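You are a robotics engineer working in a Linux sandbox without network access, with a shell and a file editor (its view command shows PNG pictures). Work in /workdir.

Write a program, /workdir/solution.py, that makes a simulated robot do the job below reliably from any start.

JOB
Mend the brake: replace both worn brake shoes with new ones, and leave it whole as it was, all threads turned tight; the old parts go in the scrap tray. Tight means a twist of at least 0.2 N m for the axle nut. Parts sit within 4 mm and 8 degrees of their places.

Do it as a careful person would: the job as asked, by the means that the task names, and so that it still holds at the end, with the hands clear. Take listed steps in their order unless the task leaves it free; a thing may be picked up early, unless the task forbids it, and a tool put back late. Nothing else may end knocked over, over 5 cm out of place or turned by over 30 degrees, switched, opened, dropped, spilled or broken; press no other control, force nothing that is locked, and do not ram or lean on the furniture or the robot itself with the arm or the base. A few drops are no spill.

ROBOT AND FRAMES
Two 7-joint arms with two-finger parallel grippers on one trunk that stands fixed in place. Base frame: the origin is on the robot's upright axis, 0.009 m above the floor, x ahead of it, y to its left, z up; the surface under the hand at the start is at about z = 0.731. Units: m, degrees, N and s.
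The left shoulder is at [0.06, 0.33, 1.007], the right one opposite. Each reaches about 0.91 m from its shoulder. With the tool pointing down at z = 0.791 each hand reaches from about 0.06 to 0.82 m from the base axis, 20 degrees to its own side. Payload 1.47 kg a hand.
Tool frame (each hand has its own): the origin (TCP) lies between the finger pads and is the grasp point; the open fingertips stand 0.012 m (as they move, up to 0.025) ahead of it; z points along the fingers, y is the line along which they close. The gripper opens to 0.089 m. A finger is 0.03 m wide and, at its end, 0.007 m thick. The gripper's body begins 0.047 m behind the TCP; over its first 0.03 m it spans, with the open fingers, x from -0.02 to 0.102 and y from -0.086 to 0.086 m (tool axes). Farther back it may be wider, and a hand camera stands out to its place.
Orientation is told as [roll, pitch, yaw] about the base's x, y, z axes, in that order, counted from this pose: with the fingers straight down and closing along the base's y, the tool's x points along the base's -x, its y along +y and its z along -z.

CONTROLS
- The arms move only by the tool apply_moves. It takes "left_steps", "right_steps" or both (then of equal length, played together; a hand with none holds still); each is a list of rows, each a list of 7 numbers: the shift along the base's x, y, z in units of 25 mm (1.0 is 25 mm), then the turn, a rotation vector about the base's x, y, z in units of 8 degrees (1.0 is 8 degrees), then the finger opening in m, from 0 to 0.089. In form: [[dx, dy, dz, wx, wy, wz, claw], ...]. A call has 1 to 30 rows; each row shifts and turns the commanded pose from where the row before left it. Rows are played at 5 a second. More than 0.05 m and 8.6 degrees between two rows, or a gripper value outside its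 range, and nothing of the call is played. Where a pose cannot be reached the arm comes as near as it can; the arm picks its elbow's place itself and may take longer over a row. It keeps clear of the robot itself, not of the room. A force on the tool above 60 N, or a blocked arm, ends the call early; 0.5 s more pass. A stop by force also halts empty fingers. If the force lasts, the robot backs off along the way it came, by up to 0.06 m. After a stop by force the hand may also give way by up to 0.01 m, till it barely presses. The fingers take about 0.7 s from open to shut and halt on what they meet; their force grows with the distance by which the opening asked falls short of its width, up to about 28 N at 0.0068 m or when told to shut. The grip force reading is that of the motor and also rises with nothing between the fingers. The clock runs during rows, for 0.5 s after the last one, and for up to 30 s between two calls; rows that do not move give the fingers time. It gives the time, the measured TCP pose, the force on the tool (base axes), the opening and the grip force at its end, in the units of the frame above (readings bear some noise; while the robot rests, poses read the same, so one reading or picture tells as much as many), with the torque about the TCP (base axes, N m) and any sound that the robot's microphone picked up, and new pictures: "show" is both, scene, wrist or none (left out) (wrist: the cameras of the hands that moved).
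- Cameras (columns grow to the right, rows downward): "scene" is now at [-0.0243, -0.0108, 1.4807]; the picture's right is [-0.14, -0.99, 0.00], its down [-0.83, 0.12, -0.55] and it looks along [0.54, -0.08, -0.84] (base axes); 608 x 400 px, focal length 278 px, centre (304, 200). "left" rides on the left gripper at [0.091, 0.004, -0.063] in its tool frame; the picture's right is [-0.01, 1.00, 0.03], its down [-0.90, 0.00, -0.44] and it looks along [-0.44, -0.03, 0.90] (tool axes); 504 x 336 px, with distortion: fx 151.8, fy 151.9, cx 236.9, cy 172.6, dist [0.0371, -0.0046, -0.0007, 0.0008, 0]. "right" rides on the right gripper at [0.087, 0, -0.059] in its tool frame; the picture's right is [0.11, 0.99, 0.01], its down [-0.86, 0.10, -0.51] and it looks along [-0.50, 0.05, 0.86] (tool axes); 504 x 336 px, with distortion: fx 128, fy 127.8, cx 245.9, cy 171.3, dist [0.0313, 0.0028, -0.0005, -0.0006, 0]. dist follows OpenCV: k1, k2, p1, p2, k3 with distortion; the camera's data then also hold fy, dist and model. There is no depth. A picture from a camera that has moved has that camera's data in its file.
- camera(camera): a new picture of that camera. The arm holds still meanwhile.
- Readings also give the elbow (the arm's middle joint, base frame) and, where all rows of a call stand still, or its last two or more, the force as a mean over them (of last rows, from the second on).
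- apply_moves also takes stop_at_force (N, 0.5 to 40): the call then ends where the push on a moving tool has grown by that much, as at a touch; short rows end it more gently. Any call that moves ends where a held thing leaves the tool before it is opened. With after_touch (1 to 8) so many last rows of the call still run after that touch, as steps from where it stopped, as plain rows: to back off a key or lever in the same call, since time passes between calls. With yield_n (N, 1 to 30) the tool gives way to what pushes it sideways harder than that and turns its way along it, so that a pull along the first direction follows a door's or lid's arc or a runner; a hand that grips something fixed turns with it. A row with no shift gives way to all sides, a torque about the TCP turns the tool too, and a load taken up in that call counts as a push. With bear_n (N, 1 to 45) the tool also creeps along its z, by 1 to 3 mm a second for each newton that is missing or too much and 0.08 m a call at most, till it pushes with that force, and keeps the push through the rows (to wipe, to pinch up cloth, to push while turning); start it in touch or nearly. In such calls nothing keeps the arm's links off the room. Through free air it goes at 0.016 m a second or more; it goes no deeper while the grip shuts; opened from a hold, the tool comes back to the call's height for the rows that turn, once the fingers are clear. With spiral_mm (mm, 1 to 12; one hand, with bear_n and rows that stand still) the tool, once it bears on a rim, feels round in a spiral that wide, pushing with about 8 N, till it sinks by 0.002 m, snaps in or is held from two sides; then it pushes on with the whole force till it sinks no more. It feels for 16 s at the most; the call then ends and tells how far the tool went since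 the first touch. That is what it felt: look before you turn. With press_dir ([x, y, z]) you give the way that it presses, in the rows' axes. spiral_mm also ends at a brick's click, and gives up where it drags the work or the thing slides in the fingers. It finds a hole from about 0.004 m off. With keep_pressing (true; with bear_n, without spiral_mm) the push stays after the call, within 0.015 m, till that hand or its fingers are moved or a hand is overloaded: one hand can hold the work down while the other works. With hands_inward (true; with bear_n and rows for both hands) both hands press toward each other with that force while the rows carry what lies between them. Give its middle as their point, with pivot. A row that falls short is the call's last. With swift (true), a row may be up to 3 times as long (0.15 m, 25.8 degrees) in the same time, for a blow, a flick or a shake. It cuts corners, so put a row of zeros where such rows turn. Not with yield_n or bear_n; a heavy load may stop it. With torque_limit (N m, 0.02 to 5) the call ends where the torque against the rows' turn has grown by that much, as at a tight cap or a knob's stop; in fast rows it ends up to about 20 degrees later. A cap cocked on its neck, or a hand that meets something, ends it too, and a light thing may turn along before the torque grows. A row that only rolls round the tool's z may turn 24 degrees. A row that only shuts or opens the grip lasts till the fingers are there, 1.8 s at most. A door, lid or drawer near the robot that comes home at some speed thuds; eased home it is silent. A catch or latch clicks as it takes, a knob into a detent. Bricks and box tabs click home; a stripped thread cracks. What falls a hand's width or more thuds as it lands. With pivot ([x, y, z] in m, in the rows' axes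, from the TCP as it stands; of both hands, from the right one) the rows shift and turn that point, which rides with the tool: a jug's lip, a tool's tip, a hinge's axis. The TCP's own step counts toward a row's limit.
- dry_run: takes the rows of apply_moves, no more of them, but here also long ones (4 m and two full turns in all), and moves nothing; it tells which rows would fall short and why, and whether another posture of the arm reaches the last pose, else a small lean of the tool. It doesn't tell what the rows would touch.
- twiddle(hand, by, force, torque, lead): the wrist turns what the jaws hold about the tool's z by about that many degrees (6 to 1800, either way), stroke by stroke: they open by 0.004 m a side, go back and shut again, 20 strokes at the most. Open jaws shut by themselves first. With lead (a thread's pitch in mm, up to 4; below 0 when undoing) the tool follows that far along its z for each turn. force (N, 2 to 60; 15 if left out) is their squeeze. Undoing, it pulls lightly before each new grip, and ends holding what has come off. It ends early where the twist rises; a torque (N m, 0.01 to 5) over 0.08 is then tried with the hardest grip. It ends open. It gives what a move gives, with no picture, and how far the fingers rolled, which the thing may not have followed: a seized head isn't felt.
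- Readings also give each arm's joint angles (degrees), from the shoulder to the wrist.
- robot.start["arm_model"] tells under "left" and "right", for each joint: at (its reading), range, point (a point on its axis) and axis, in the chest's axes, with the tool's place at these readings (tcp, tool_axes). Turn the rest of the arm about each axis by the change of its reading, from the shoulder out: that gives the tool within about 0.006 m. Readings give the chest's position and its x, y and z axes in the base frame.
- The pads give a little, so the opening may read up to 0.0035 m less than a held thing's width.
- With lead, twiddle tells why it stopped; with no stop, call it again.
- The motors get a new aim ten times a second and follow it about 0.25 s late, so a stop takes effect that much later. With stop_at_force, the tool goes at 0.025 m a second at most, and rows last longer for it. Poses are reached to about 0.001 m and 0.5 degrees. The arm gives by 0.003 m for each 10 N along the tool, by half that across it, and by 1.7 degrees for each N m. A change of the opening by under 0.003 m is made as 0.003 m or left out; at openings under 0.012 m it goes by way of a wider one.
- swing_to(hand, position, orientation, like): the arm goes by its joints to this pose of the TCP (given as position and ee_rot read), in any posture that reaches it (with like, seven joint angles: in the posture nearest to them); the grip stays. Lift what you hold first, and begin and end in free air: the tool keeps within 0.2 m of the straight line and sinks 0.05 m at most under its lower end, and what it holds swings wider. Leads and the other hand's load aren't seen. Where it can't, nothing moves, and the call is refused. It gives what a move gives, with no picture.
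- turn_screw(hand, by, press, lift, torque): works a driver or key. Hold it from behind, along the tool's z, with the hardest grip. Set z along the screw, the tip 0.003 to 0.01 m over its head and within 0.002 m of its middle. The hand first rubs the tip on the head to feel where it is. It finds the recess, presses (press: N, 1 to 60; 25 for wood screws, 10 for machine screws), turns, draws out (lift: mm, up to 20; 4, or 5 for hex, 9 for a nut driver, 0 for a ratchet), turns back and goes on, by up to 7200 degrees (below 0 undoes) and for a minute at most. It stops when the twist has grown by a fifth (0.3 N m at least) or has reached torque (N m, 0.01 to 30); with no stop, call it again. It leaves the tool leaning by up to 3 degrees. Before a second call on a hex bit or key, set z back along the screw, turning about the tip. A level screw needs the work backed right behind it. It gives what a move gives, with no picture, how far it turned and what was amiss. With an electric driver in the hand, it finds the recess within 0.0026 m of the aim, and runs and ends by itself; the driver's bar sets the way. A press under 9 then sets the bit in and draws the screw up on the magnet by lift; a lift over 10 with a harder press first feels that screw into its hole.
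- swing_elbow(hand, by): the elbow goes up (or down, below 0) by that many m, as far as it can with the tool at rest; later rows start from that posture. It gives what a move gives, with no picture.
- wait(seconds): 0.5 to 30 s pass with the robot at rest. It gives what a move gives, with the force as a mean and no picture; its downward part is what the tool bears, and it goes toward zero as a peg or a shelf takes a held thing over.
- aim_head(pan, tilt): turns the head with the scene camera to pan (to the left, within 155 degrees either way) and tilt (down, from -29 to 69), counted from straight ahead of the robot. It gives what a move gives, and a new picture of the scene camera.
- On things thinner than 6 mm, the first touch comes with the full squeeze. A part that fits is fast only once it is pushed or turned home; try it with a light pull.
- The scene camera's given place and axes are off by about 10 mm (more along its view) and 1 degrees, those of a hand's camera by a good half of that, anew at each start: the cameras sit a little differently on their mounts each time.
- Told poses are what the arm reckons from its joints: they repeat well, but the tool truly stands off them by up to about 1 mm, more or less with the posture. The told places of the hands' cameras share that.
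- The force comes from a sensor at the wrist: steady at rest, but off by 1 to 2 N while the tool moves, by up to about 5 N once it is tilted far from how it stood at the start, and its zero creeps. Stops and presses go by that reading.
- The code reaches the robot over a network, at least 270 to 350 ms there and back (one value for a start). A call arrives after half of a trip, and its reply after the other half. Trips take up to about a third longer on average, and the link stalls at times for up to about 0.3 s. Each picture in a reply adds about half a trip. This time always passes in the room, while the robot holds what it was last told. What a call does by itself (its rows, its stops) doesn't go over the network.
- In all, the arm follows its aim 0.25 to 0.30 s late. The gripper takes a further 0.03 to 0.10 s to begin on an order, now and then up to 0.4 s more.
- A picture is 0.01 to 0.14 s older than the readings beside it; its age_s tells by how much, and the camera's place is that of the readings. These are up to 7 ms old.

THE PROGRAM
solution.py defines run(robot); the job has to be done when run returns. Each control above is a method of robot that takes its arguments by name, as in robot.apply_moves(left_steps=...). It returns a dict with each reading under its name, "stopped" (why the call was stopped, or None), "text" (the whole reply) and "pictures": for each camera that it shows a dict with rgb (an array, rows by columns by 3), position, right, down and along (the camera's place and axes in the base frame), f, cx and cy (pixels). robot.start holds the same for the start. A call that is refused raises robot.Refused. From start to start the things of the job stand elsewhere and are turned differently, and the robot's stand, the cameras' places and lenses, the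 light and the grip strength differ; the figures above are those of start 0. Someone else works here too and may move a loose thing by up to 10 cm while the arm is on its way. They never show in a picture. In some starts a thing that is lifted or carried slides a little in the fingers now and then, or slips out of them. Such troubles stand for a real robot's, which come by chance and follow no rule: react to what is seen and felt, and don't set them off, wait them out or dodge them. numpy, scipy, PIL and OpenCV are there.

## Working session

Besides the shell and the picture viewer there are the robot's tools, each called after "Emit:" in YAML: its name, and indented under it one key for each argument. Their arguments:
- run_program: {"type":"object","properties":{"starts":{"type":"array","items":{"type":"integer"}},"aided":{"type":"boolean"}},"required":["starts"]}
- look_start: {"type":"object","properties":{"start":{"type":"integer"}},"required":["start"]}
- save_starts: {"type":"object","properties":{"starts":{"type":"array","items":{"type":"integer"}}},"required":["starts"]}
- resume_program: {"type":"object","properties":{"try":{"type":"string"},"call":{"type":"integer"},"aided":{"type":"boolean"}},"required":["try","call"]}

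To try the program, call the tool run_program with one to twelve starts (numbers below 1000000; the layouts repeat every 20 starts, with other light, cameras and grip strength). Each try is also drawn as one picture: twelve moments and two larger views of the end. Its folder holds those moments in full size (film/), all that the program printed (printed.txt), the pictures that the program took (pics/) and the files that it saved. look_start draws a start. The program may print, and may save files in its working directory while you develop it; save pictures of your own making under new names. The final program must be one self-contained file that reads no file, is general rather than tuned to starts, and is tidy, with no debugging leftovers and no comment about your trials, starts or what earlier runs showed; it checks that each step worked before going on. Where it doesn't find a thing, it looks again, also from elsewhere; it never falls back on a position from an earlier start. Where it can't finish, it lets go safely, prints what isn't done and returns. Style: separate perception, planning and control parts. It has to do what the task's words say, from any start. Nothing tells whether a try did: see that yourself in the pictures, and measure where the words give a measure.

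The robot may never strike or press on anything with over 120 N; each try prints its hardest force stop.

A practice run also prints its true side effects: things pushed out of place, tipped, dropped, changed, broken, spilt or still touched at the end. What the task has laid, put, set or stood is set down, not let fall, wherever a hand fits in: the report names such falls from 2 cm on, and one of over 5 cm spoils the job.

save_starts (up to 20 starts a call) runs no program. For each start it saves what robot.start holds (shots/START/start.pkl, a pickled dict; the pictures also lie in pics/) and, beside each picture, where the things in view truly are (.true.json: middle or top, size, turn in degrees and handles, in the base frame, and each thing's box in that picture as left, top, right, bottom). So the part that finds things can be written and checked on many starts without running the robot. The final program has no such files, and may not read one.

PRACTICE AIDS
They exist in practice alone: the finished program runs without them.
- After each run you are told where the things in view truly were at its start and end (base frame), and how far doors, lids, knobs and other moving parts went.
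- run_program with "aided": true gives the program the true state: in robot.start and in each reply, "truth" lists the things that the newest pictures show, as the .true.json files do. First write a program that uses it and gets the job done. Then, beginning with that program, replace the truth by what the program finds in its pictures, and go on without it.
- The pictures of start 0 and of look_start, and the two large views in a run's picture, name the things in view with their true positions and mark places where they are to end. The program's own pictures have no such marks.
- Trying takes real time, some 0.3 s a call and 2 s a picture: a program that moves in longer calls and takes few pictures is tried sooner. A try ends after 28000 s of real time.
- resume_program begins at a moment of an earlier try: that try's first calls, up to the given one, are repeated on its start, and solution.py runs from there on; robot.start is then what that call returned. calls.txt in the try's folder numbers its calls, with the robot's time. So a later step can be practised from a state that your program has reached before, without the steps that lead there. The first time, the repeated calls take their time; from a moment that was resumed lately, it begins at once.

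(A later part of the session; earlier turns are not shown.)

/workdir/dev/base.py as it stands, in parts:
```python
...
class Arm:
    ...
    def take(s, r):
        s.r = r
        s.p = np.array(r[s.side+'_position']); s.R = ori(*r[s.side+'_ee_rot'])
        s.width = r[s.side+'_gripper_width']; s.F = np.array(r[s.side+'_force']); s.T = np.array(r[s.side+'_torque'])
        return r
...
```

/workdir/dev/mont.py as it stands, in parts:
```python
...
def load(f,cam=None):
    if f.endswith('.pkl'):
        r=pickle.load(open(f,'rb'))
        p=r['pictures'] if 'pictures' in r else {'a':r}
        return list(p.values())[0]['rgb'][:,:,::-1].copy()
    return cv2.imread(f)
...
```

View /workdir/dev/m.png

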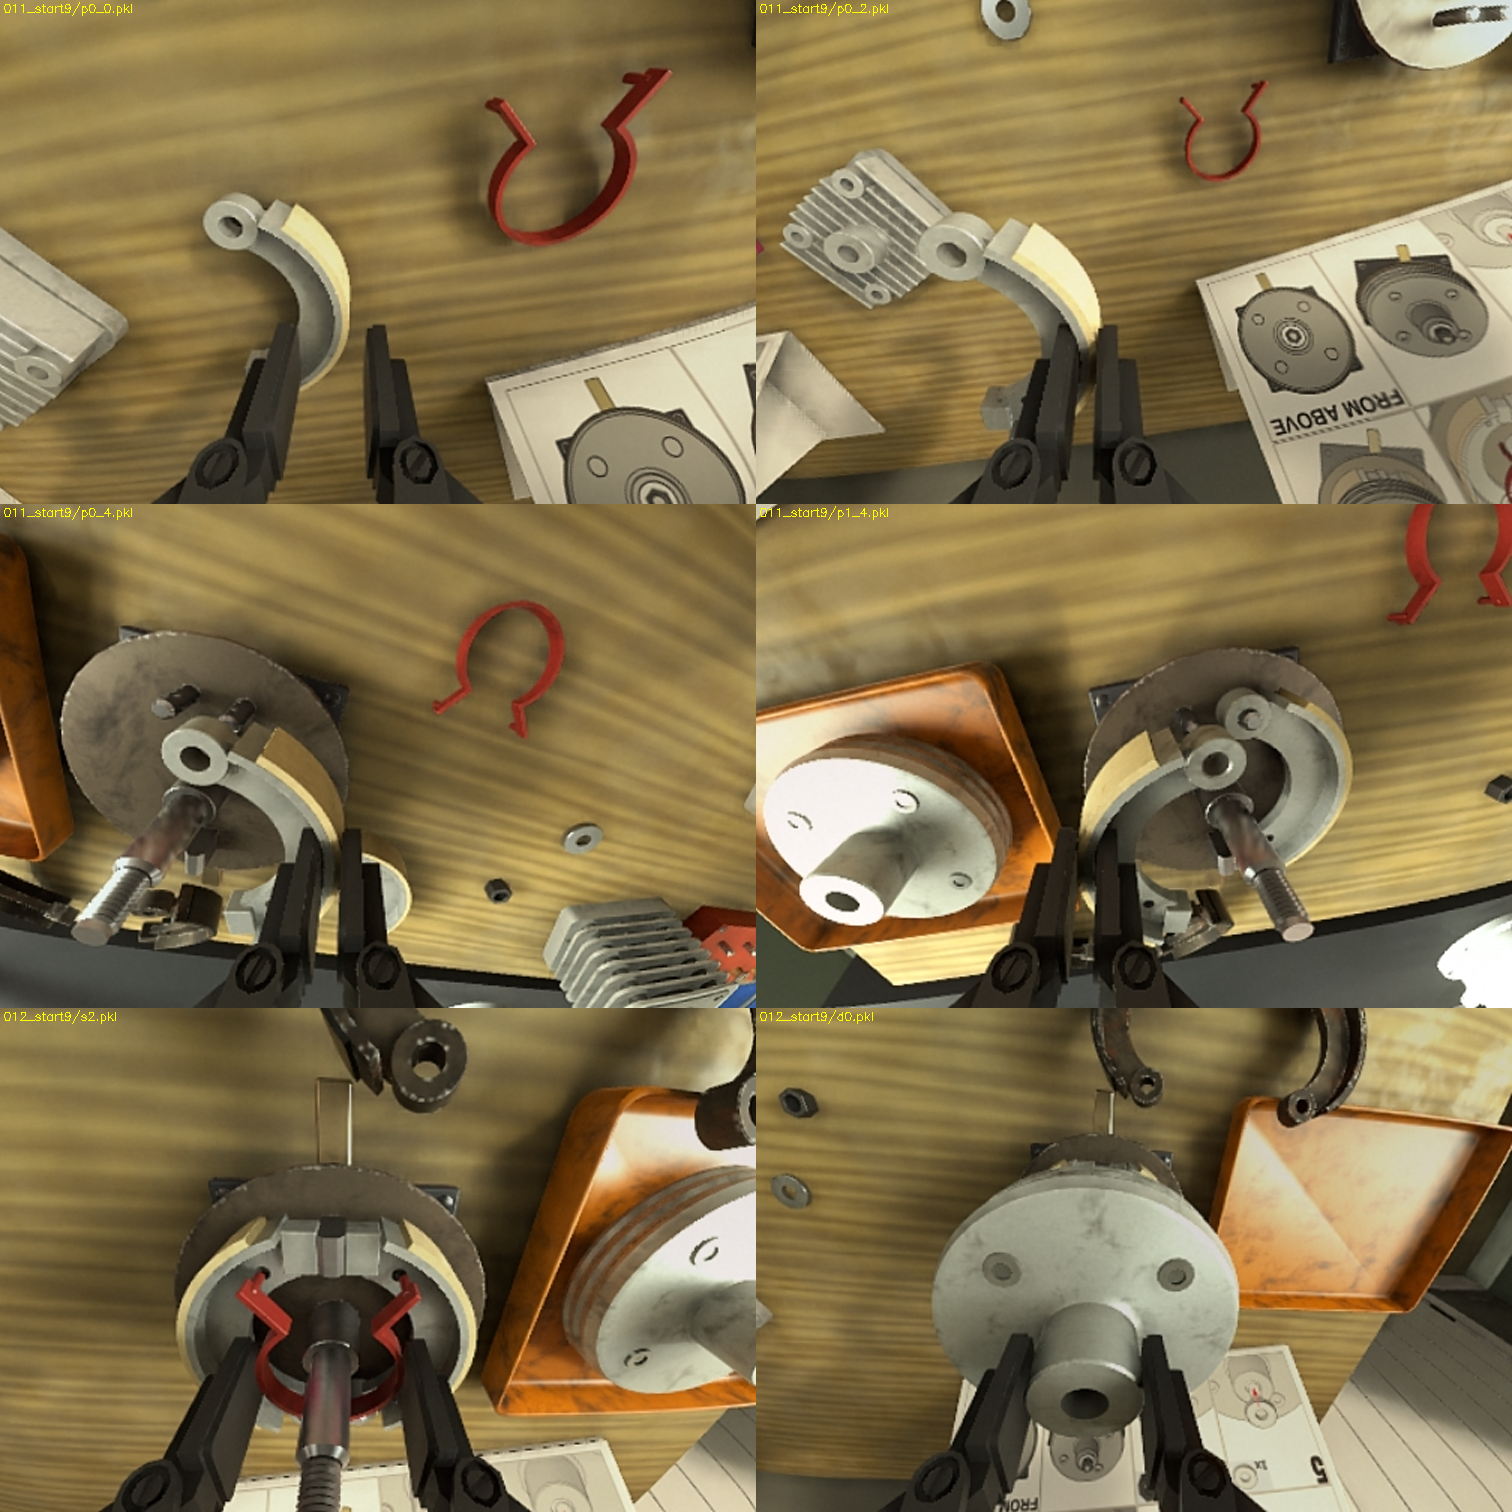

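```bash
mkdir -p /workdir/dev/src && cd /workdir/dev/src && cat > 00_head.py <<'E'
"""Replace both shoes of a drum brake.

The brake is opened (nut, washer, drum, spring), the worn shoes are laid in the scrap tray, the new
ones are fitted, and the brake is closed again in the reverse order and its nut is turned tight.

Parts of this file: frames, shapes, perception, planning, control, and the job itself.
Lengths are in metres and angles in degrees; only the drawings of the shapes are in millimetres.
"""
import itertools
from dataclasses import dataclass, field, replace
from functools import cached_property

import cv2
import numpy as np
from numpy.linalg import inv, norm
from scipy.spatial import cKDTree
from scipy.spatial.transform import Rotation

MM = 0.001
UP = np.array([0.0, 0.0, 1.0])


class Trouble(Exception):
    """A step of the job cannot be done."""


class Slipped(Exception):
    """The held part has left the fingers or sits in them too badly to be used."""


# ======================================================================================
# Frames (4 x 4 matrices)
# ======================================================================================

def shift(x=0.0, y=0.0, z=0.0):
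    frame = np.eye(4)
    frame[:3, 3] = x, y, z
    return frame


def turn(x=0.0, y=0.0, z=0.0):
    frame = np.eye(4)
    frame[:3, :3] = cv2.Rodrigues(np.radians(np.array([x, y, z], float)))[0]
    return frame


def nudge(step):
    """A small motion: three shifts in millimetres and a rotation vector in degrees."""
    return shift(*np.asarray(step[:3]) * MM) @ turn(*step[3:6])


def transform(frame, points):
    return np.asarray(points) @ frame[:3, :3].T + frame[:3, 3]


def bearing(vector):
    return float(np.degrees(np.arctan2(vector[1], vector[0])))


def tilt(frame):
    return float(np.degrees(np.arccos(np.clip(frame[2, 2], -1, 1))))


def rotation_between(start, end):
    """The rotation vector, in base axes, that takes one frame's axes to the other's."""
    return Rotation.from_matrix(end[:3, :3] @ start[:3, :3].T).as_rotvec(degrees=True)


def gap(one, other):
    """The level distance between the origins of two frames."""
    return float(norm(one[:2, 3] - other[:2, 3]))


DOWN = turn(x=180)  # the tool pointing down, its camera on the +x side


E
cat > 10_shapes.py <<'E'
# ======================================================================================
# Shapes: every part is drawn as a set of upright prisms
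# ======================================================================================

def arc(radius, start=0, end=360, centre=(0, 0)):
    angles = np.radians(np.linspace(start, end, int(abs(end - start) / 6) + 1))
    points = np.c_[np.cos(angles), np.sin(angles)] * radius + centre
    return points[:-1] if abs(end - start) == 360 else points


def disc(radius, x=0, y=0):
    return arc(radius, centre=(x, y))


def band(inner, outer, start, end):
    return np.r_[arc(outer, start, end), arc(inner, end, start)]


def box(x0, x1, y0, y1):
    return np.array([(x0, y0), (x1, y0), (x1, y1), (x0, y1)], float)


def bar(start, end, width):
    start, end = np.array(start, float), np.array(end, float)
    side = np.array([start[1] - end[1], end[0] - start[0]]) * width / 2 / norm(end - start)
    return np.array([start - side, end - side, end + side, start + side])


@dataclass
class Prism:
    outline: np.ndarray
    foot: float
    top: float
    hole: np.ndarray = None
    marked: bool = False  # it shows by its colour even where it lies flush with its neighbours
    drawn: bool = True    # False: it only hides what is behind it

    @property
    def loops(self):
        return [self.outline] if self.hole is None else [self.outline, self.hole[::-1]]

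    def mirrored(self):
        hole = None if self.hole is None else self.hole[::-1] * (-1, 1)
        return replace(self, outline=self.outline[::-1] * (-1, 1), hole=hole)


class Shape:
    """A solid that can tell which points it fills and which edges it shows to an eye."""

    CELL = 0.25
    SKIN = 0.45

    def __init__(self, prisms, spacing=1.5):
        self.prisms, self.spacing = prisms, spacing
        corners = np.vstack([p.outline for p in prisms])
        self.low = np.r_[corners.min(0), min(p.foot for p in prisms)] - 1
        self.high = np.r_[corners.max(0), max(p.top for p in prisms)] + 1
        self.cells = ((self.high - self.low) / self.CELL).astype(int) + 1
        self.cover = np.zeros(self.cells[:2], np.uint32)
        self.span = np.zeros(self.cells[2], np.uint32)
        heights = self.low[2] + np.arange(self.cells[2]) * self.CELL
        for bit, prism in enumerate(prisms):
            mask = np.zeros(self.cells[:2], np.uint8)
            loops = [np.rint((loop - self.low[:2])[:, ::-1] / self.CELL).astype(np.int32) for loop in prism.loops]
            self.cover[cv2.fillPoly(mask, loops, 1) > 0] |= np.uint32(1 << bit)
            self.span[(heights >= prism.foot) & (heights <= prism.top)] |= np.uint32(1 << bit)
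        self.walls = [(prism, loop) for prism in prisms if prism.drawn for loop in prism.loops]
        self.rims = np.concatenate([self._rim(prism, loop, up) for prism, loop in self.walls for up in (-1, 1)])
        self.middle = (self.low + self.high) / 2 * MM
        self.radius = float(norm(corners * MM - self.middle[:2], axis=1).max())

    def mirrored(self):
        return Shape([prism.mirrored() for prism in self.prisms], self.spacing)

    def fills(self, points):
        """Which of these points (mm) lie inside."""
        cell = np.clip(((points - self.low) / self.CELL + 0.5).astype(np.int32), 0, self.cells - 1)
        return (self.cover[cell[..., 0], cell[..., 1]] & self.span[cell[..., 2]]) > 0

    def _rim(self, prism, loop, up):
        """Rows of (point, tangent, way out) along the upper or lower edge of a wall."""
        sides = np.roll(loop, -1, 0) - loop
        lengths = norm(sides, axis=1)
        starts = np.r_[0, np.cumsum(lengths)]
        count = max(8, round(starts[-1] / self.spacing))
        run = (np.arange(count) + 0.5) * starts[-1] / count
        side = np.searchsorted(starts, run) - 1
        along = np.c_[(sides / lengths[:, None])[side], np.zeros(count)]
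        points = np.c_[loop[side], np.full(count, prism.top if up > 0 else prism.foot)]
        points += along * (run - starts[side])[:, None]
        out = np.cross(along, UP)
        beside, beyond, across = (self.fills(points + self.SKIN * (a * out + b * up * UP))
                                  for a, b in ((1, -1), (-1, 1), (1, 1)))
        way_out = np.where(~across[:, None], out + up * UP, np.where(beside[:, None], -1, 1) * (out - up * UP))
        ridge = ~across & ((~beside & ~beyond) | prism.marked)
        crease = across & (beside != beyond)
        return np.stack([points, along, way_out], 1)[ridge | crease]

    def edges(self, eye):
        """All rims, with the upright corners and outlines that an eye at this place (mm) would see."""
        rows = [self.rims]
        for prism, loop in self.walls:
            along = np.roll(loop, -1, 0) - loop
            out = along[:, ::-1] * (1, -1) / norm(along, axis=1, keepdims=True)
            before = np.roll(out, 1, 0)
            facing = (out * (eye[:2] - loop)).sum(1) > 0
            heights = np.arange(prism.foot + 1, prism.top - 0.9, self.spacing)
            for i in np.flatnonzero((facing != np.roll(facing, 1)) | ((out * before).sum(1) < 0.8)):
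                way_out = (*(out[i] + before[i]) / 2, 0)
                rows.append(np.reshape([((*loop[i], z), UP, way_out) for z in heights], (-1, 3, 3)))
        return np.concatenate(rows)


# The brake's frame: origin on the bench under the axle, y toward the pivot pins. Each loose part has
# its origin on the axle too, at the level of its own foot.
PIN = (12.3, 46.0)
PEG = (27.8, -36.8)
SHOE_LEVEL, SPRING_LEVEL, DRUM_LEVEL, WASHER_LEVEL, NUT_LEVEL, AXLE_TOP = 34.0, 41.0, 35.3, 97.8, 102.8, 116.5

STAND = Shape([
    Prism(box(-66, 66, -66, 66), 0, 8),
    Prism(disc(30), 8, 28, drawn=False),
    Prism(disc(75), 28, SHOE_LEVEL),
    Prism(box(-6, 6, -110, -45), 20, 24),
    Prism(box(-4.5, 4.5, -54, -37), SHOE_LEVEL, 58),
    Prism(disc(4, *PIN), SHOE_LEVEL, 60),
    Prism(disc(4, *PIN), SHOE_LEVEL, 60).mirrored(),
    Prism(disc(4.7, 0, 28), SHOE_LEVEL, 48),
    Prism(disc(11.5), SHOE_LEVEL, 60),
    Prism(disc(8.5), 60, 97),
    Prism(disc(6), 97, AXLE_TOP)], spacing=2)

DRUM = Shape([
    Prism(disc(72), 0, 31),
    Prism(disc(21.8), 31, 62.5, hole=disc(9)),
    *(Prism(disc(7, 35 * x, 35 * y), 31, 32) for x in (-1, 1) for y in (-1, 1))], spacing=2.5)

WASHER = Shape([Prism(disc(15.9), 0, 5, hole=disc(6.7))], spacing=1)

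NUT = Shape([Prism(arc(10.95, 30, 390)[::10], 0, 11, hole=disc(5.5))], spacing=1)

SPRING_LEG = [Prism(bar((15.7, -22), PEG, 3), 7.5, 16), Prism(disc(1.8, *PEG), 0, 16)]
SPRING = Shape([Prism(band(26.3, 29.4, -55, 235), 7.5, 16), *SPRING_LEG, *(p.mirrored() for p in SPRING_LEG)])


def shoe_shape(lining):
    return Shape([
        Prism(band(54.6, 58.3, -72, 68), 0, 24),
        Prism(band(58.3, 58.3 + lining, -62, 58), 0, 24, marked=True),
        Prism(band(37.3, 55, -72, 68), 9.3, 14.7, hole=disc(2.7, *PEG)),
        Prism(disc(10.5, *PIN), 0, 24, hole=disc(4.6, *PIN)),
        Prism(box(4.7, 17.9, -54.6, -36.8), 0, 24)])


NEW_SHOE, WORN_SHOE = shoe_shape(3.2), shoe_shape(0.8)

# A finger: origin in the middle of its tip's inner edge, y toward its back, z out of the tip.
FINGER = Shape([
    Prism(box(-15, 15, 0, 7), -40, 0),
    Prism(box(-15, 15, 7, 13), -30, -11, drawn=False),
    Prism(box(-18, 18, 3, 30), -45, -30, drawn=False),
    Prism(box(-18, 18, 0, 50), -75, -45, drawn=False)], spacing=1)


def finger_reach(opening):
    """How far the fingertips stand ahead of the TCP."""
    return float(np.interp(opening, (0, 0.008, 0.018, 0.03, 0.04, 0.05, 0.07, 0.089),
                           (0.025, 0.0257, 0.0258, 0.0256, 0.0247, 0.0234, 0.0192, 0.0125)))


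@dataclass(eq=False)
class Body:
    """A shape at a place."""
    shape: Shape
    pose: np.ndarray
    scale: float = 1.0

    @property
    def placing(self):
        """Takes the shape's drawing (mm) to the base frame."""
        return self.pose @ np.diag([self.scale * MM] * 3 + [1])

    @property
    def middle(self):
        return transform(self.pose, self.shape.middle * self.scale)


E
cat > 20_vision.py <<'E'
# ======================================================================================
# Perception: pictures, and shapes matched to their edges
# ======================================================================================

class Camera:
    """One of the robot's cameras, with the correction of its told place once that is known."""

    def __init__(self, name, bracket=None):
        self.name = name
        self.bracket = bracket  # its told place in the tool's frame; None for the head
        self.correction = np.eye(4)


def told_frame(picture):
    frame = shift(*picture["position"])
    frame[:3, :3] = Rotation.from_matrix(np.c_[picture["right"], picture["down"], picture["along"]]).as_matrix()
    return frame


def sample(image, pixels, border=cv2.BORDER_REPLICATE):
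    """The image's values at an array of (column, row) pairs."""
    grid = np.asarray(pixels, np.float32)
    return cv2.remap(image, grid, None, cv2.INTER_LINEAR, borderMode=border)


def edge_tensor(image):
    """The squared colour gradient, and its direction as a complex number of twice the angle."""
    gradient = (cv2.Scharr(image, cv2.CV_32F, 1, 0) + 1j * cv2.Scharr(image, cv2.CV_32F, 0, 1)) / 32
    return (abs(gradient) ** 2).sum(2), (gradient ** 2).sum(2)


class View:
    """A picture with the place and the lens of its camera."""

    ANGLE_WEIGHT = 1.6  # pixels that count as much as half a radian between two edges

    def __init__(self, picture, camera, opening=None):
        self.camera, self.opening = camera, opening
        self.image = picture["rgb"].astype(np.float32)
        self.told = told_frame(picture)
        self.focal = np.array([picture["f"], picture.get("fy", picture["f"])])
        self.centre = np.array([picture["cx"], picture["cy"]])
        self.lens = picture.get("dist", np.zeros(5))

    @property
    def pose(self):
        return self.told @ self.camera.correction

    @cached_property
    def tool(self):
        return self.told @ inv(self.camera.bracket)

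    @cached_property
    def fingers(self):
        if self.opening is None:
            return []
        tip = shift(0, self.opening / 2, finger_reach(self.opening))
        return [Body(FINGER, self.tool @ turn(z=side) @ tip) for side in (0, 180)]

    def project(self, points):
        local = transform(inv(self.pose), points)
        depth = np.maximum(local[..., 2], 1e-4)
        x, y = local[..., 0] / depth, local[..., 1] / depth
        k1, k2, p1, p2, k3 = self.lens
        r2 = np.minimum(x * x + y * y, 6.0)
        bulge = 1 + r2 * (k1 + r2 * (k2 + r2 * k3)) + np.where(r2 < 6.0, 2 * (p1 * y + p2 * x), 0)
        return np.stack([x * bulge + p2 * r2, y * bulge + p1 * r2], -1) * self.focal + self.centre

    def shows(self, pixels, margin=3):
        return ((pixels > margin) & (pixels < np.array(self.image.shape[1::-1]) - 1 - margin)).all(-1)

    def mask(self, bodies):
        """1 where these bodies cover the picture."""
        mask = np.zeros(self.image.shape[:2], np.float32)
        for body in bodies:
            for prism in body.shape.prisms:
                foot, top = (np.rint(self.project(transform(body.placing, np.insert(prism.outline, 2, z, 1))))
                             .clip(-5000, 5000).astype(np.int32) for z in (prism.foot, prism.top))
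                walls = np.stack([foot, top, np.roll(top, 1, 0), np.roll(foot, 1, 0)], 1)
                for face in (foot, top, *walls):
                    cv2.fillPoly(mask, [face], 1)
        return mask

    @cached_property
    def edgels(self):
        """The picture's edge points: places, strengths from 0 to 1, and a tree to look them up."""
        smooth = cv2.GaussianBlur(self.image, (0, 0), 0.6)
        power, direction = edge_tensor(smooth)
        slope = np.sqrt((power + abs(direction)) / 2).astype(np.float32)
        angle = np.angle(direction) / 2
        normal = np.stack([np.cos(angle), np.sin(angle)], -1)
        grid = np.stack(np.meshgrid(np.arange(slope.shape[1]), np.arange(slope.shape[0])), -1)
        behind, ahead = sample(slope, grid - normal), sample(slope, grid + normal)
        contrast = slope / (smooth.mean(2) + 60)
        peak = (slope > behind) & (slope >= ahead) & (contrast > 0.02)
        offset = (behind - ahead)[peak] / (behind + ahead - 2 * slope)[peak] / 2
        places = grid[peak] + normal[peak] * offset[:, None]
        strength = 1 - np.exp(-contrast[peak] / 0.06)
        return places, strength, cKDTree(np.c_[self._key(places, normal[peak]), 2.5 * (1 - strength)])

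    def _key(self, pixels, normals):
        x, y = normals.T
        return np.c_[pixels, self.ANGLE_WEIGHT * (x * x - y * y), self.ANGLE_WEIGHT * 2 * x * y]

    def nearest_edges(self, pixels, normals, tolerance):
        """For each expected edge point the likeliest one in the picture, and the belief in it."""
        places, strength, tree = self.edgels
        keys = self._key(pixels, normals)
        index = tree.query(np.c_[keys, np.zeros(len(keys))])[1]
        miss = tree.data[index, :4] - keys
        across = (miss[:, :2] * normals).sum(1)
        otherwise = (miss ** 2).sum(1) - across ** 2
        belief = strength[index] / (1 + (across / tolerance) ** 2 + otherwise / (2 + tolerance ** 2)) ** 2
        return places[index], belief


RAY_STEPS = np.r_[np.arange(0, 8, 0.6), np.arange(8, 60, 2.0), np.arange(60, 260, 4.0)] * MM


def hidden(points, eye, bodies):
    """Which points one of these bodies hides from the eye."""
    rays = (eye - points) / norm(eye - points, axis=1, keepdims=True)
    result = np.zeros(len(points), bool)
    for body in bodies:
        size = norm(body.shape.high - body.shape.low) / 2 * MM * body.scale
        near = ~result & (norm(np.cross(body.middle - points, rays), axis=1) < size)
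        into = inv(body.placing)
        starts, ways = transform(into, points[near]), rays[near] @ into[:3, :3].T
        result[near] = body.shape.fills(starts[:, None] + ways[:, None] * RAY_STEPS[:, None]).any(1)
    return result


class Outline:
    """The edges of a body that one view should show."""

    def __init__(self, view, body, others=()):
        self.view, self.body = view, body
        eye = view.pose[:3, 3]
        edges = body.shape.edges(transform(inv(body.placing), eye))
        edges = edges[view.shows(view.project(transform(body.placing, edges[:, 0])))]
        outside = transform(body.placing, edges[:, 0] + Shape.SKIN * edges[:, 2])
        covered = hidden(outside, eye, dict.fromkeys([body, *others]))
        if body.shape is not FINGER and len(edges):
            covered |= sample(view.finger_mask, view.project(outside)[None])[0] > 0
        self.points, self.tangents = edges[~covered, 0], edges[~covered, 1]

    def pixels(self):
        return self.view.project(transform(self.body.placing, self.points))

    def match(self, tolerance):
        pixels = self.pixels()
        along = self.view.project(transform(self.body.placing, self.points + 0.1 * self.tangents)) - pixels
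        length = norm(along, axis=1) + 1e-9
        self.normals = along[:, ::-1] * (1, -1) / length[:, None]
        self.extent = np.minimum(length * 10 * self.body.shape.spacing, 2)
        self.targets, self.belief = self.view.nearest_edges(pixels, self.normals, tolerance)

    def errors(self):
        return ((self.pixels() - self.targets) * self.normals).sum(1) * np.sqrt(self.belief * self.extent)


def agreement(outlines):
    """The share of these outlines that the pictures bear out."""
    for outline in outlines:
        outline.match(1.2)
    return sum(o.belief @ o.extent for o in outlines) / (sum(o.extent.sum() for o in outlines) + 5)


def adjust(outlines_of, arrange, spread, tolerances=(4, 2, 1)):
    """Find the numbers for which arrange(numbers) lays the outlines on the pictures' edges.

    spread tells how far from zero each number is expected to be.
    """
    spread = np.asarray(spread, float)
    numbers = np.zeros(len(spread))
    arrange(numbers)
    for tolerance in tolerances:
        outlines = outlines_of()
        for _ in range(8):
            for outline in outlines:
                outline.match(tolerance)
            errors = np.concatenate([o.errors() for o in outlines])
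            slopes = []
            for probe in np.eye(len(spread)) * 0.01:
                arrange((numbers + probe) * spread)
                slopes.append((np.concatenate([o.errors() for o in outlines]) - errors) / 0.01)
            slopes = np.array(slopes)
            doubt = (1 + tolerance / 2) ** 2
            step = np.linalg.solve(slopes @ slopes.T + doubt * np.eye(len(spread)), -slopes @ errors - doubt * numbers)
            numbers += step
            arrange(numbers * spread)
            if abs(step @ slopes).max(initial=0) < 0.03 * tolerance:
                break
    return numbers * spread


E
python3 - <<'E'
import re
p='/workdir/dev/src/20_vision.py'; s=open(p).read()
s=s.replace('''    @cached_property
    def edgels(self):''','''    @cached_property
    def finger_mask(self):
        return cv2.dilate(self.mask(self.fingers), np.ones((3, 3)))

    @cached_property
    def edgels(self):''')
open(p,'w').write(s)
E
cat > /workdir/dev/lib.py <<'E'
import glob,pickle,sys,time
for _f in sorted(glob.glob('/workdir/dev/src/*.py')): exec(compile(open(_f).read(),_f,'exec'),globals())
np.set_printoptions(precision=2,suppress=True,linewidth=170)
def overlay(view,outs,z=4,crop=True,size=None,label='',gam=1.0,pad=12):
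    pts=np.vstack([o.pixels() for o in outs]) if outs else np.zeros((0,2))
    H,W=view.image.shape[:2]
    if crop and len(pts):
        c=(pts.min(0)+pts.max(0))/2; h=(pts.max(0)-pts.min(0)).max()/2+pad
        size=size or 500; z=size/(2*h); o0=c-h; wh=(size,size)
    else:
        o0=np.zeros(2); wh=(int(W*z),int(H*z))
        if size: z=size/W; wh=(size,size)
    M=np.array([[z,0,-o0[0]*z],[0,z,-o0[1]*z]])
    im=cv2.warpAffine(((view.image/255)**gam*255)[:,:,::-1].astype('u1'),M,wh,flags=cv2.INTER_CUBIC)
    for o in outs:
        o.match(1.2)
        for p,b in zip((o.pixels()-o0)*z,o.belief):
            cv2.circle(im,(int(p[0]*16),int(p[1]*16)),14,(0,255,0) if b>0.3 else (255,0,255),-1,cv2.LINE_AA,4)
    cv2.putText(im,label,(3,14),0,0.45,(0,0,0),3); cv2.putText(im,label,(3,14),0,0.45,(0,255,255),1)
    return im
def sheet(ims,nc=3,name='/workdir/dev/m.png'):
    ims=list(ims)
    while len(ims)%nc: ims.append(ims[0]*0)
    cv2.imwrite(name,np.vstack([np.hstack(ims[i:i+nc]) for i in range(0,len(ims),nc)]))
def dims(outs,shape,tols=(3,2,1.2,1.2)):
    """per-loop corrections (dx, dy, offset, foot, top) that best explain the matches"""
    walls=shape.walls; outs=[o for o in outs if o.body.shape is shape and len(o.points)]
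    info=[]
    for o in outs:
        best=np.full(len(o.points),1e9); B=np.zeros((len(o.points),3,5*len(walls)))
        for k,(pr,loop) in enumerate(walls):
            s=np.roll(loop,-1,0)-loop; L=norm(s,axis=1); t=s/L[:,None]
            d=o.points[:,None,:2]-loop; a=np.clip((d*t).sum(2),0,L); e=norm(d-a[...,None]*t,axis=2); j=e.argmin(1); e=e.min(1)
            z=o.points[:,2]; vert=o.tangents[:,2]>0.5
            e=e+np.where(vert,np.maximum(0,np.maximum(pr.foot-z,z-pr.top)),np.minimum(abs(z-pr.foot),abs(z-pr.top)))
            m=e<best-1e-6; best[m]=e[m]; B[m]=0
            B[m,0,5*k]=1; B[m,1,5*k+1]=1; B[m,0,5*k+2]=t[j[m],1]; B[m,1,5*k+2]=-t[j[m],0]
            f=(z[m]-pr.foot)/(pr.top-pr.foot); B[m,2,5*k+3]=1-f; B[m,2,5*k+4]=f
        info.append((o,o.points.copy(),B))
    def arrange(v):
        for o,p,B in info: o.points=p+B@v
    v=adjust(lambda:outs,arrange,np.tile([1,1,2,2,2],len(walls)),tols).reshape(-1,5)
    for k,(pr,loop) in enumerate(walls):
        n=[sum((o.belief*(B[:,2,5*k+j]>0.99)).sum() for o,p,B in info) for j in (3,4)]; N=[sum((B[:,2,5*k+j]>0.99).sum() for o,p,B in info) for j in (3,4)]
        print(k,'c',(loop.max(0)+loop.min(0))/2,'half',np.ptp(loop,axis=0)/2,'| dxy',v[k,:2],'off %.2f'%v[k,2],'foot %.1f (%d/%d) top %.1f (%d/%d)'%(pr.foot+v[k,3],n[0],N[0],pr.top+v[k,4],n[1],N[1]))
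E
cat > /workdir/dev/s9.py <<'E'
from lib import *
st=pickle.load(open('/workdir/shots/9/start.pkl','rb'))
def toolframe(r,side):
    T=shift(*r[side+'_position']); T[:3,:3]=Rotation.from_euler('xyz',r[side+'_ee_rot'],degrees=True).as_matrix()@np.diag([-1.,1,-1]); return T
cam=Camera('right',inv(toolframe(st,'right'))@told_frame(st['pictures']['right']))
cam.correction=nudge([1.9,-2,5.8,*np.degrees([.0125,.0085,.0045])])
def V(run,name,opening=0.0888):
    r=pickle.load(open(f'/workdir/runs/{run:03d}_start9/{name}.pkl','rb')); v=View(r['pictures']['right'],cam,opening); v.name=name; v.truth=r.get('truth'); return v
stand=Body(STAND,shift(0.401,-0.0016,0.737)@turn(z=-91),0.952)
E
cd /workdir/dev && cat > u1.py <<'E'
from s9 import *
vs=[V(8,f'in{i}') for i in range(6)]
P0=stand.pose.copy(); C0=cam.correction.copy()
def arrange(n):
    stand.pose=P0@nudge([*n[:3],0,0,n[3]]); cam.correction=C0@nudge(n[4:10])
t=time.time()
mk=lambda:[Outline(v,stand) for v in vs]
print(adjust(mk,arrange,[3,3,.1,3,3,3,3,.5,.5,.5]),time.time()-t,agreement(mk()))
outs=mk()
sheet([overlay(o.view,[o],gam=0.7) for o in outs])
dims(outs,STAND)
E
python3 u1.py
```

```text
[-0.43 -0.09  0.13  0.97  0.44 -0.35  0.2  -0.04 -0.05 -0.1 ] 1.0410234928131104 0.3650627122961171
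0 c [0. 0.] half [66. 66.] | dxy [0.22 0.37] off -3.66 foot -5.4 (33/296) top 3.2 (176/460)
1 c [0. 0.] half [75. 75.] | dxy [-0.23  0.04] off 0.38 foot 30.2 (139/368) top 33.5 (783/1309)
2 c [  0.  -77.5] half [ 6.  32.5] | dxy [ 0.24 -0.6 ] off -0.14 foot 22.5 (48/88) top 25.3 (84/188)
3 c [  0.  -45.5] half [4.5 8.5] | dxy [ 0.4  -0.88] off -0.44 foot 33.9 (29/68) top 55.0 (55/130)
4 c [12.3 46. ] half [4. 4.] | dxy [ 0.94 -0.23] off 0.31 foot 34.2 (16/33) top 59.8 (15/75)
5 c [-12.3  46. ] half [4. 4.] | dxy [-0.4   0.02] off 0.16 foot 33.7 (15/28) top 60.0 (11/63)
6 c [ 0. 28.] half [4.7 4.7] | dxy [ 0.09 -0.08] off 0.15 foot 34.0 (17/35) top 48.4 (35/60)
7 c [0. 0.] half [11.5 11.5] | dxy [-0.    0.15] off 0.50 foot 34.0 (39/92) top 59.1 (70/150)
8 c [0. 0.] half [8.5 8.5] | dxy [-0.07 -0.01] off -0.36 foot 59.5 (34/84) top 95.6 (54/121)
9 c [0. 0.] half [6. 6.] | dxy [-0.3   0.27] off -0.85 foot 96.9 (22/63) top 117.6 (55/114)
```

View /workdir/dev/m.png

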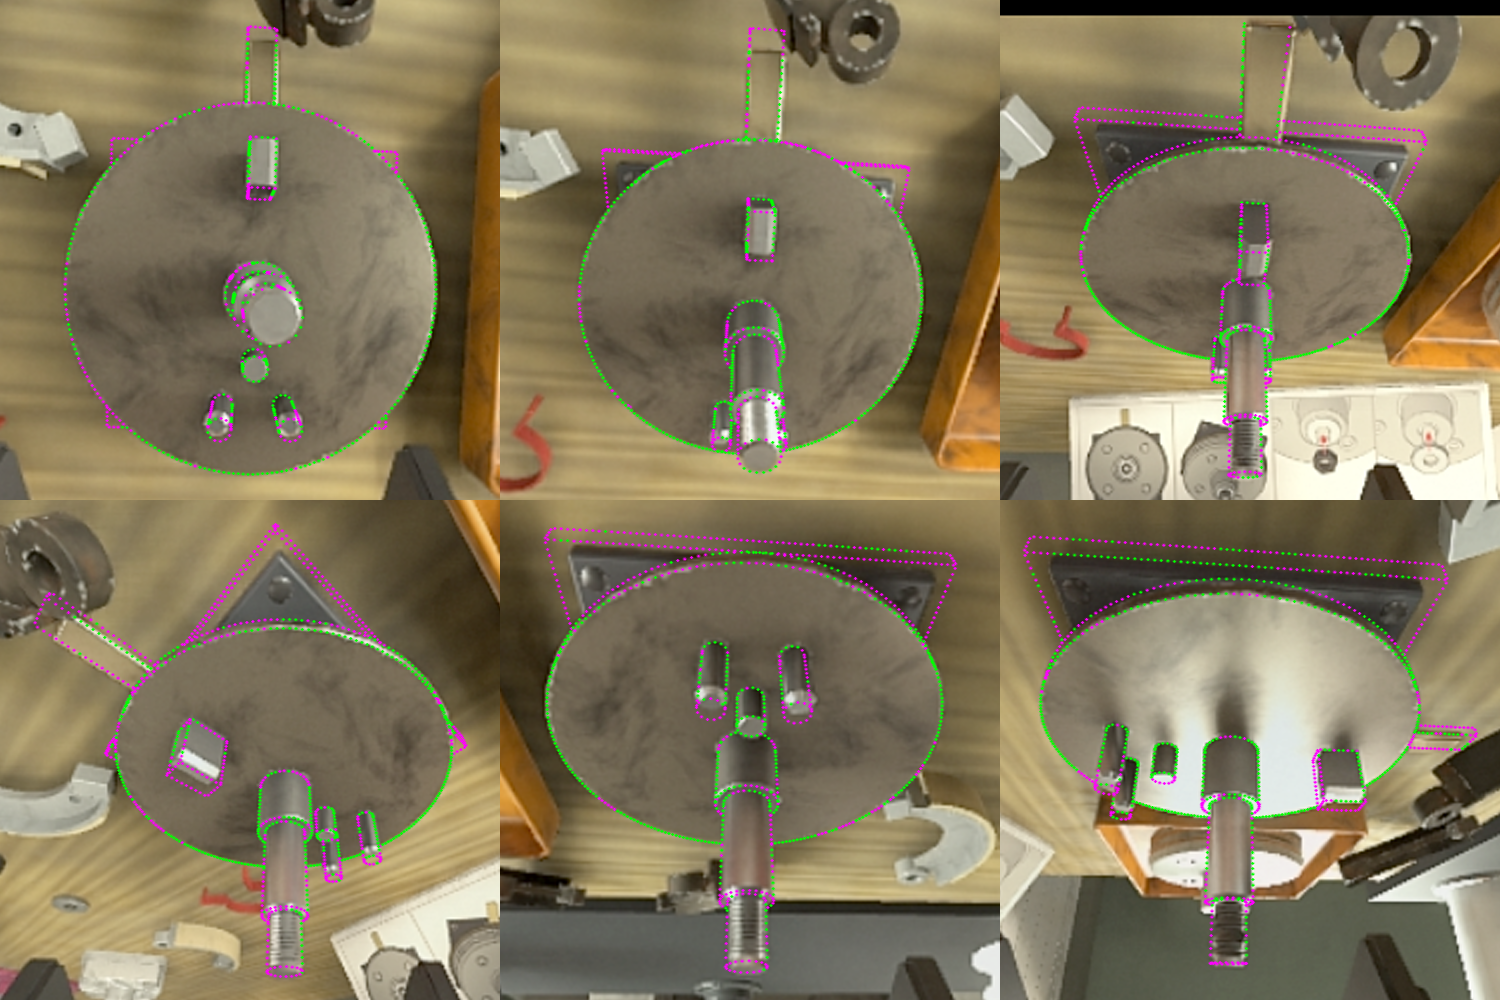

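```bash
cd /workdir/dev && cat > sub.py <<'E'
def sub(f,*pairs):
    p='/workdir/dev/src/'+f if not f.startswith('/') else f; s=open(p).read()
    for a,b in zip(pairs[::2],pairs[1::2]):
        assert s.count(a)==1,(s.count(a),a)
        s=s.replace(a,b)
    open(p,'w').write(s)
E
python3 - <<'E'
from sub import sub
sub('10_shapes.py','box(-66, 66, -66, 66), 0, 8','box(-60, 60, -60, 60), 0, 6','disc(75), 28,','disc(75.2), 30,','box(-6, 6, -110, -45), 20, 24','box(-6, 6, -105, -45), 22.5, 26',
'box(-4.5, 4.5, -54, -37), SHOE_LEVEL, 58','box(-4, 4, -55, -37), SHOE_LEVEL, 54','PIN = (12.3, 46.0)','PIN = (13.0, 46.0)',
'*PIN), SHOE_LEVEL, 60),','*PIN), SHOE_LEVEL, 57),','SHOE_LEVEL, 60).mirrored','SHOE_LEVEL, 57).mirrored','disc(11.5), SHOE_LEVEL, 60','disc(12), SHOE_LEVEL, 59','disc(8.5), 60, 97','disc(8), 59, 96','disc(6), 97,','disc(5.3), 96,','116.5','117.5')
E
cat > u1.py <<'E'
from s9 import *
vs=[V(8,f'in{i}') for i in range(6)]
P0=stand.pose.copy(); C0=cam.correction.copy()
def arrange(n):
    stand.pose=P0@nudge([*n[:3],0,0,n[3]]); cam.correction=C0@nudge(n[4:10])
mk=lambda:[Outline(v,stand) for v in vs]
print(adjust(mk,arrange,[3,3,.1,3,3,3,3,.5,.5,.5]),agreement(mk()))
outs=mk()
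ims=[overlay(o.view,[o],gam=0.7) for o in outs[3:5]]
dims(outs,STAND)
at=lambda z,yaw=0:stand.pose@shift(z=z*MM*.952)@turn(z=yaw)
drum=Body(DRUM,at(DRUM_LEVEL),.952); wash=Body(WASHER,at(WASHER_LEVEL),.952); nut=Body(NUT,at(105,135),.952)
B=[stand,drum,wash,nut]; allo=[]
for v in (V(4,'drum'),V(4,'drum2'),V(5,'nut0',0.05)):
    outs=[Outline(v,b,B) for b in B]; allo+=outs; ims.append(overlay(v,outs))
v=V(12,'d0',0.0415); d2=Body(DRUM,v.tool@DOWN@shift(z=-0.064)@turn(z=0),.952); outs=[Outline(v,d2)]; ims.append(overlay(v,outs)); allo+=outs
dims(allo,DRUM)
for w in (89,50,18):
    v=V(5,f'fing{w}',min(w/1000,.0888)); outs=[Outline(v,f,v.fingers) for f in v.fingers]
    v.edgels; c=cv2.Canny((v.finger_mask*255).astype('u1'),10,20); v.image[c>0]=v.image[c>0]*0.6+(0,0,100)
    ims.append(overlay(v,outs[:1] if w>60 else outs,gam=0.55,pad=25))
sheet(ims)
E
python3 u1.py
```

```text
[-0.46  0.02  0.    1.15 -0.21 -0.73  0.45 -0.22  0.17 -0.14] 0.4736037611645965
0 c [0. 0.] half [60. 60.] | dxy [ 0.29 -0.01] off 0.77 foot 1.1 (135/214) top 7.6 (122/267)
1 c [0. 0.] half [75.2 75.2] | dxy [-0.19 -0.05] off 0.04 foot 30.5 (143/375) top 33.9 (793/1325)
2 c [  0. -75.] half [ 6. 30.] | dxy [0.19 1.34] off -0.06 foot 22.8 (65/101) top 25.7 (90/166)
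3 c [  0. -46.] half [4. 9.] | dxy [ 0.86 -0.08] off -0.51 foot 34.4 (25/66) top 55.0 (57/130)
4 c [13. 46.] half [4. 4.] | dxy [ 0.25 -0.43] off 0.43 foot 34.6 (18/36) top 55.5 (40/78)
5 c [-13.  46.] half [4. 4.] | dxy [ 0.37 -0.08] off 0.25 foot 34.1 (15/30) top 55.6 (32/65)
6 c [ 0. 28.] half [4.7 4.7] | dxy [ 0.18 -0.22] off 0.16 foot 34.4 (17/34) top 48.6 (35/60)
7 c [0. 0.] half [12. 12.] | dxy [0.06 0.09] off -0.03 foot 34.1 (45/105) top 59.3 (75/168)
8 c [0. 0.] half [8. 8.] | dxy [ 0.05 -0.05] off 0.16 foot 59.7 (32/78) top 95.6 (50/115)
9 c [0. 0.] half [5.3 5.3] | dxy [-0.14  0.1 ] off -0.10 foot 97.0 (21/59) top 117.6 (47/102)
0 c [0. 0.] half [72. 72.] | dxy [-0.07  0.2 ] off 0.35 foot -2.5 (98/194) top 24.5 (252/608)
1 c [0. 0.] half [21.8 21.8] | dxy [0.25 0.43] off 0.14 foot 32.4 (43/102) top 61.4 (75/172)
2 c [0. 0.] half [9. 9.] | dxy [ 0.08 -0.21] off 0.37 foot 31.0 (0/0) top 61.9 (20/23)
3 c [-35. -35.] half [7. 7.] | dxy [-0.33  0.37] off 0.78 foot 30.6 (37/46) top 30.9 (42/54)
4 c [-35.  35.] half [7. 7.] | dxy [0.27 0.44] off 0.95 foot 30.6 (27/36) top 31.0 (35/49)
5 c [ 35. -35.] half [7. 7.] | dxy [ 0.22 -0.04] off 0.87 foot 29.9 (42/59) top 30.1 (49/72)
6 c [35. 35.] half [7. 7.] | dxy [ 0.99 -0.27] off 0.81 foot 30.1 (20/40) top 30.3 (27/54)
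```

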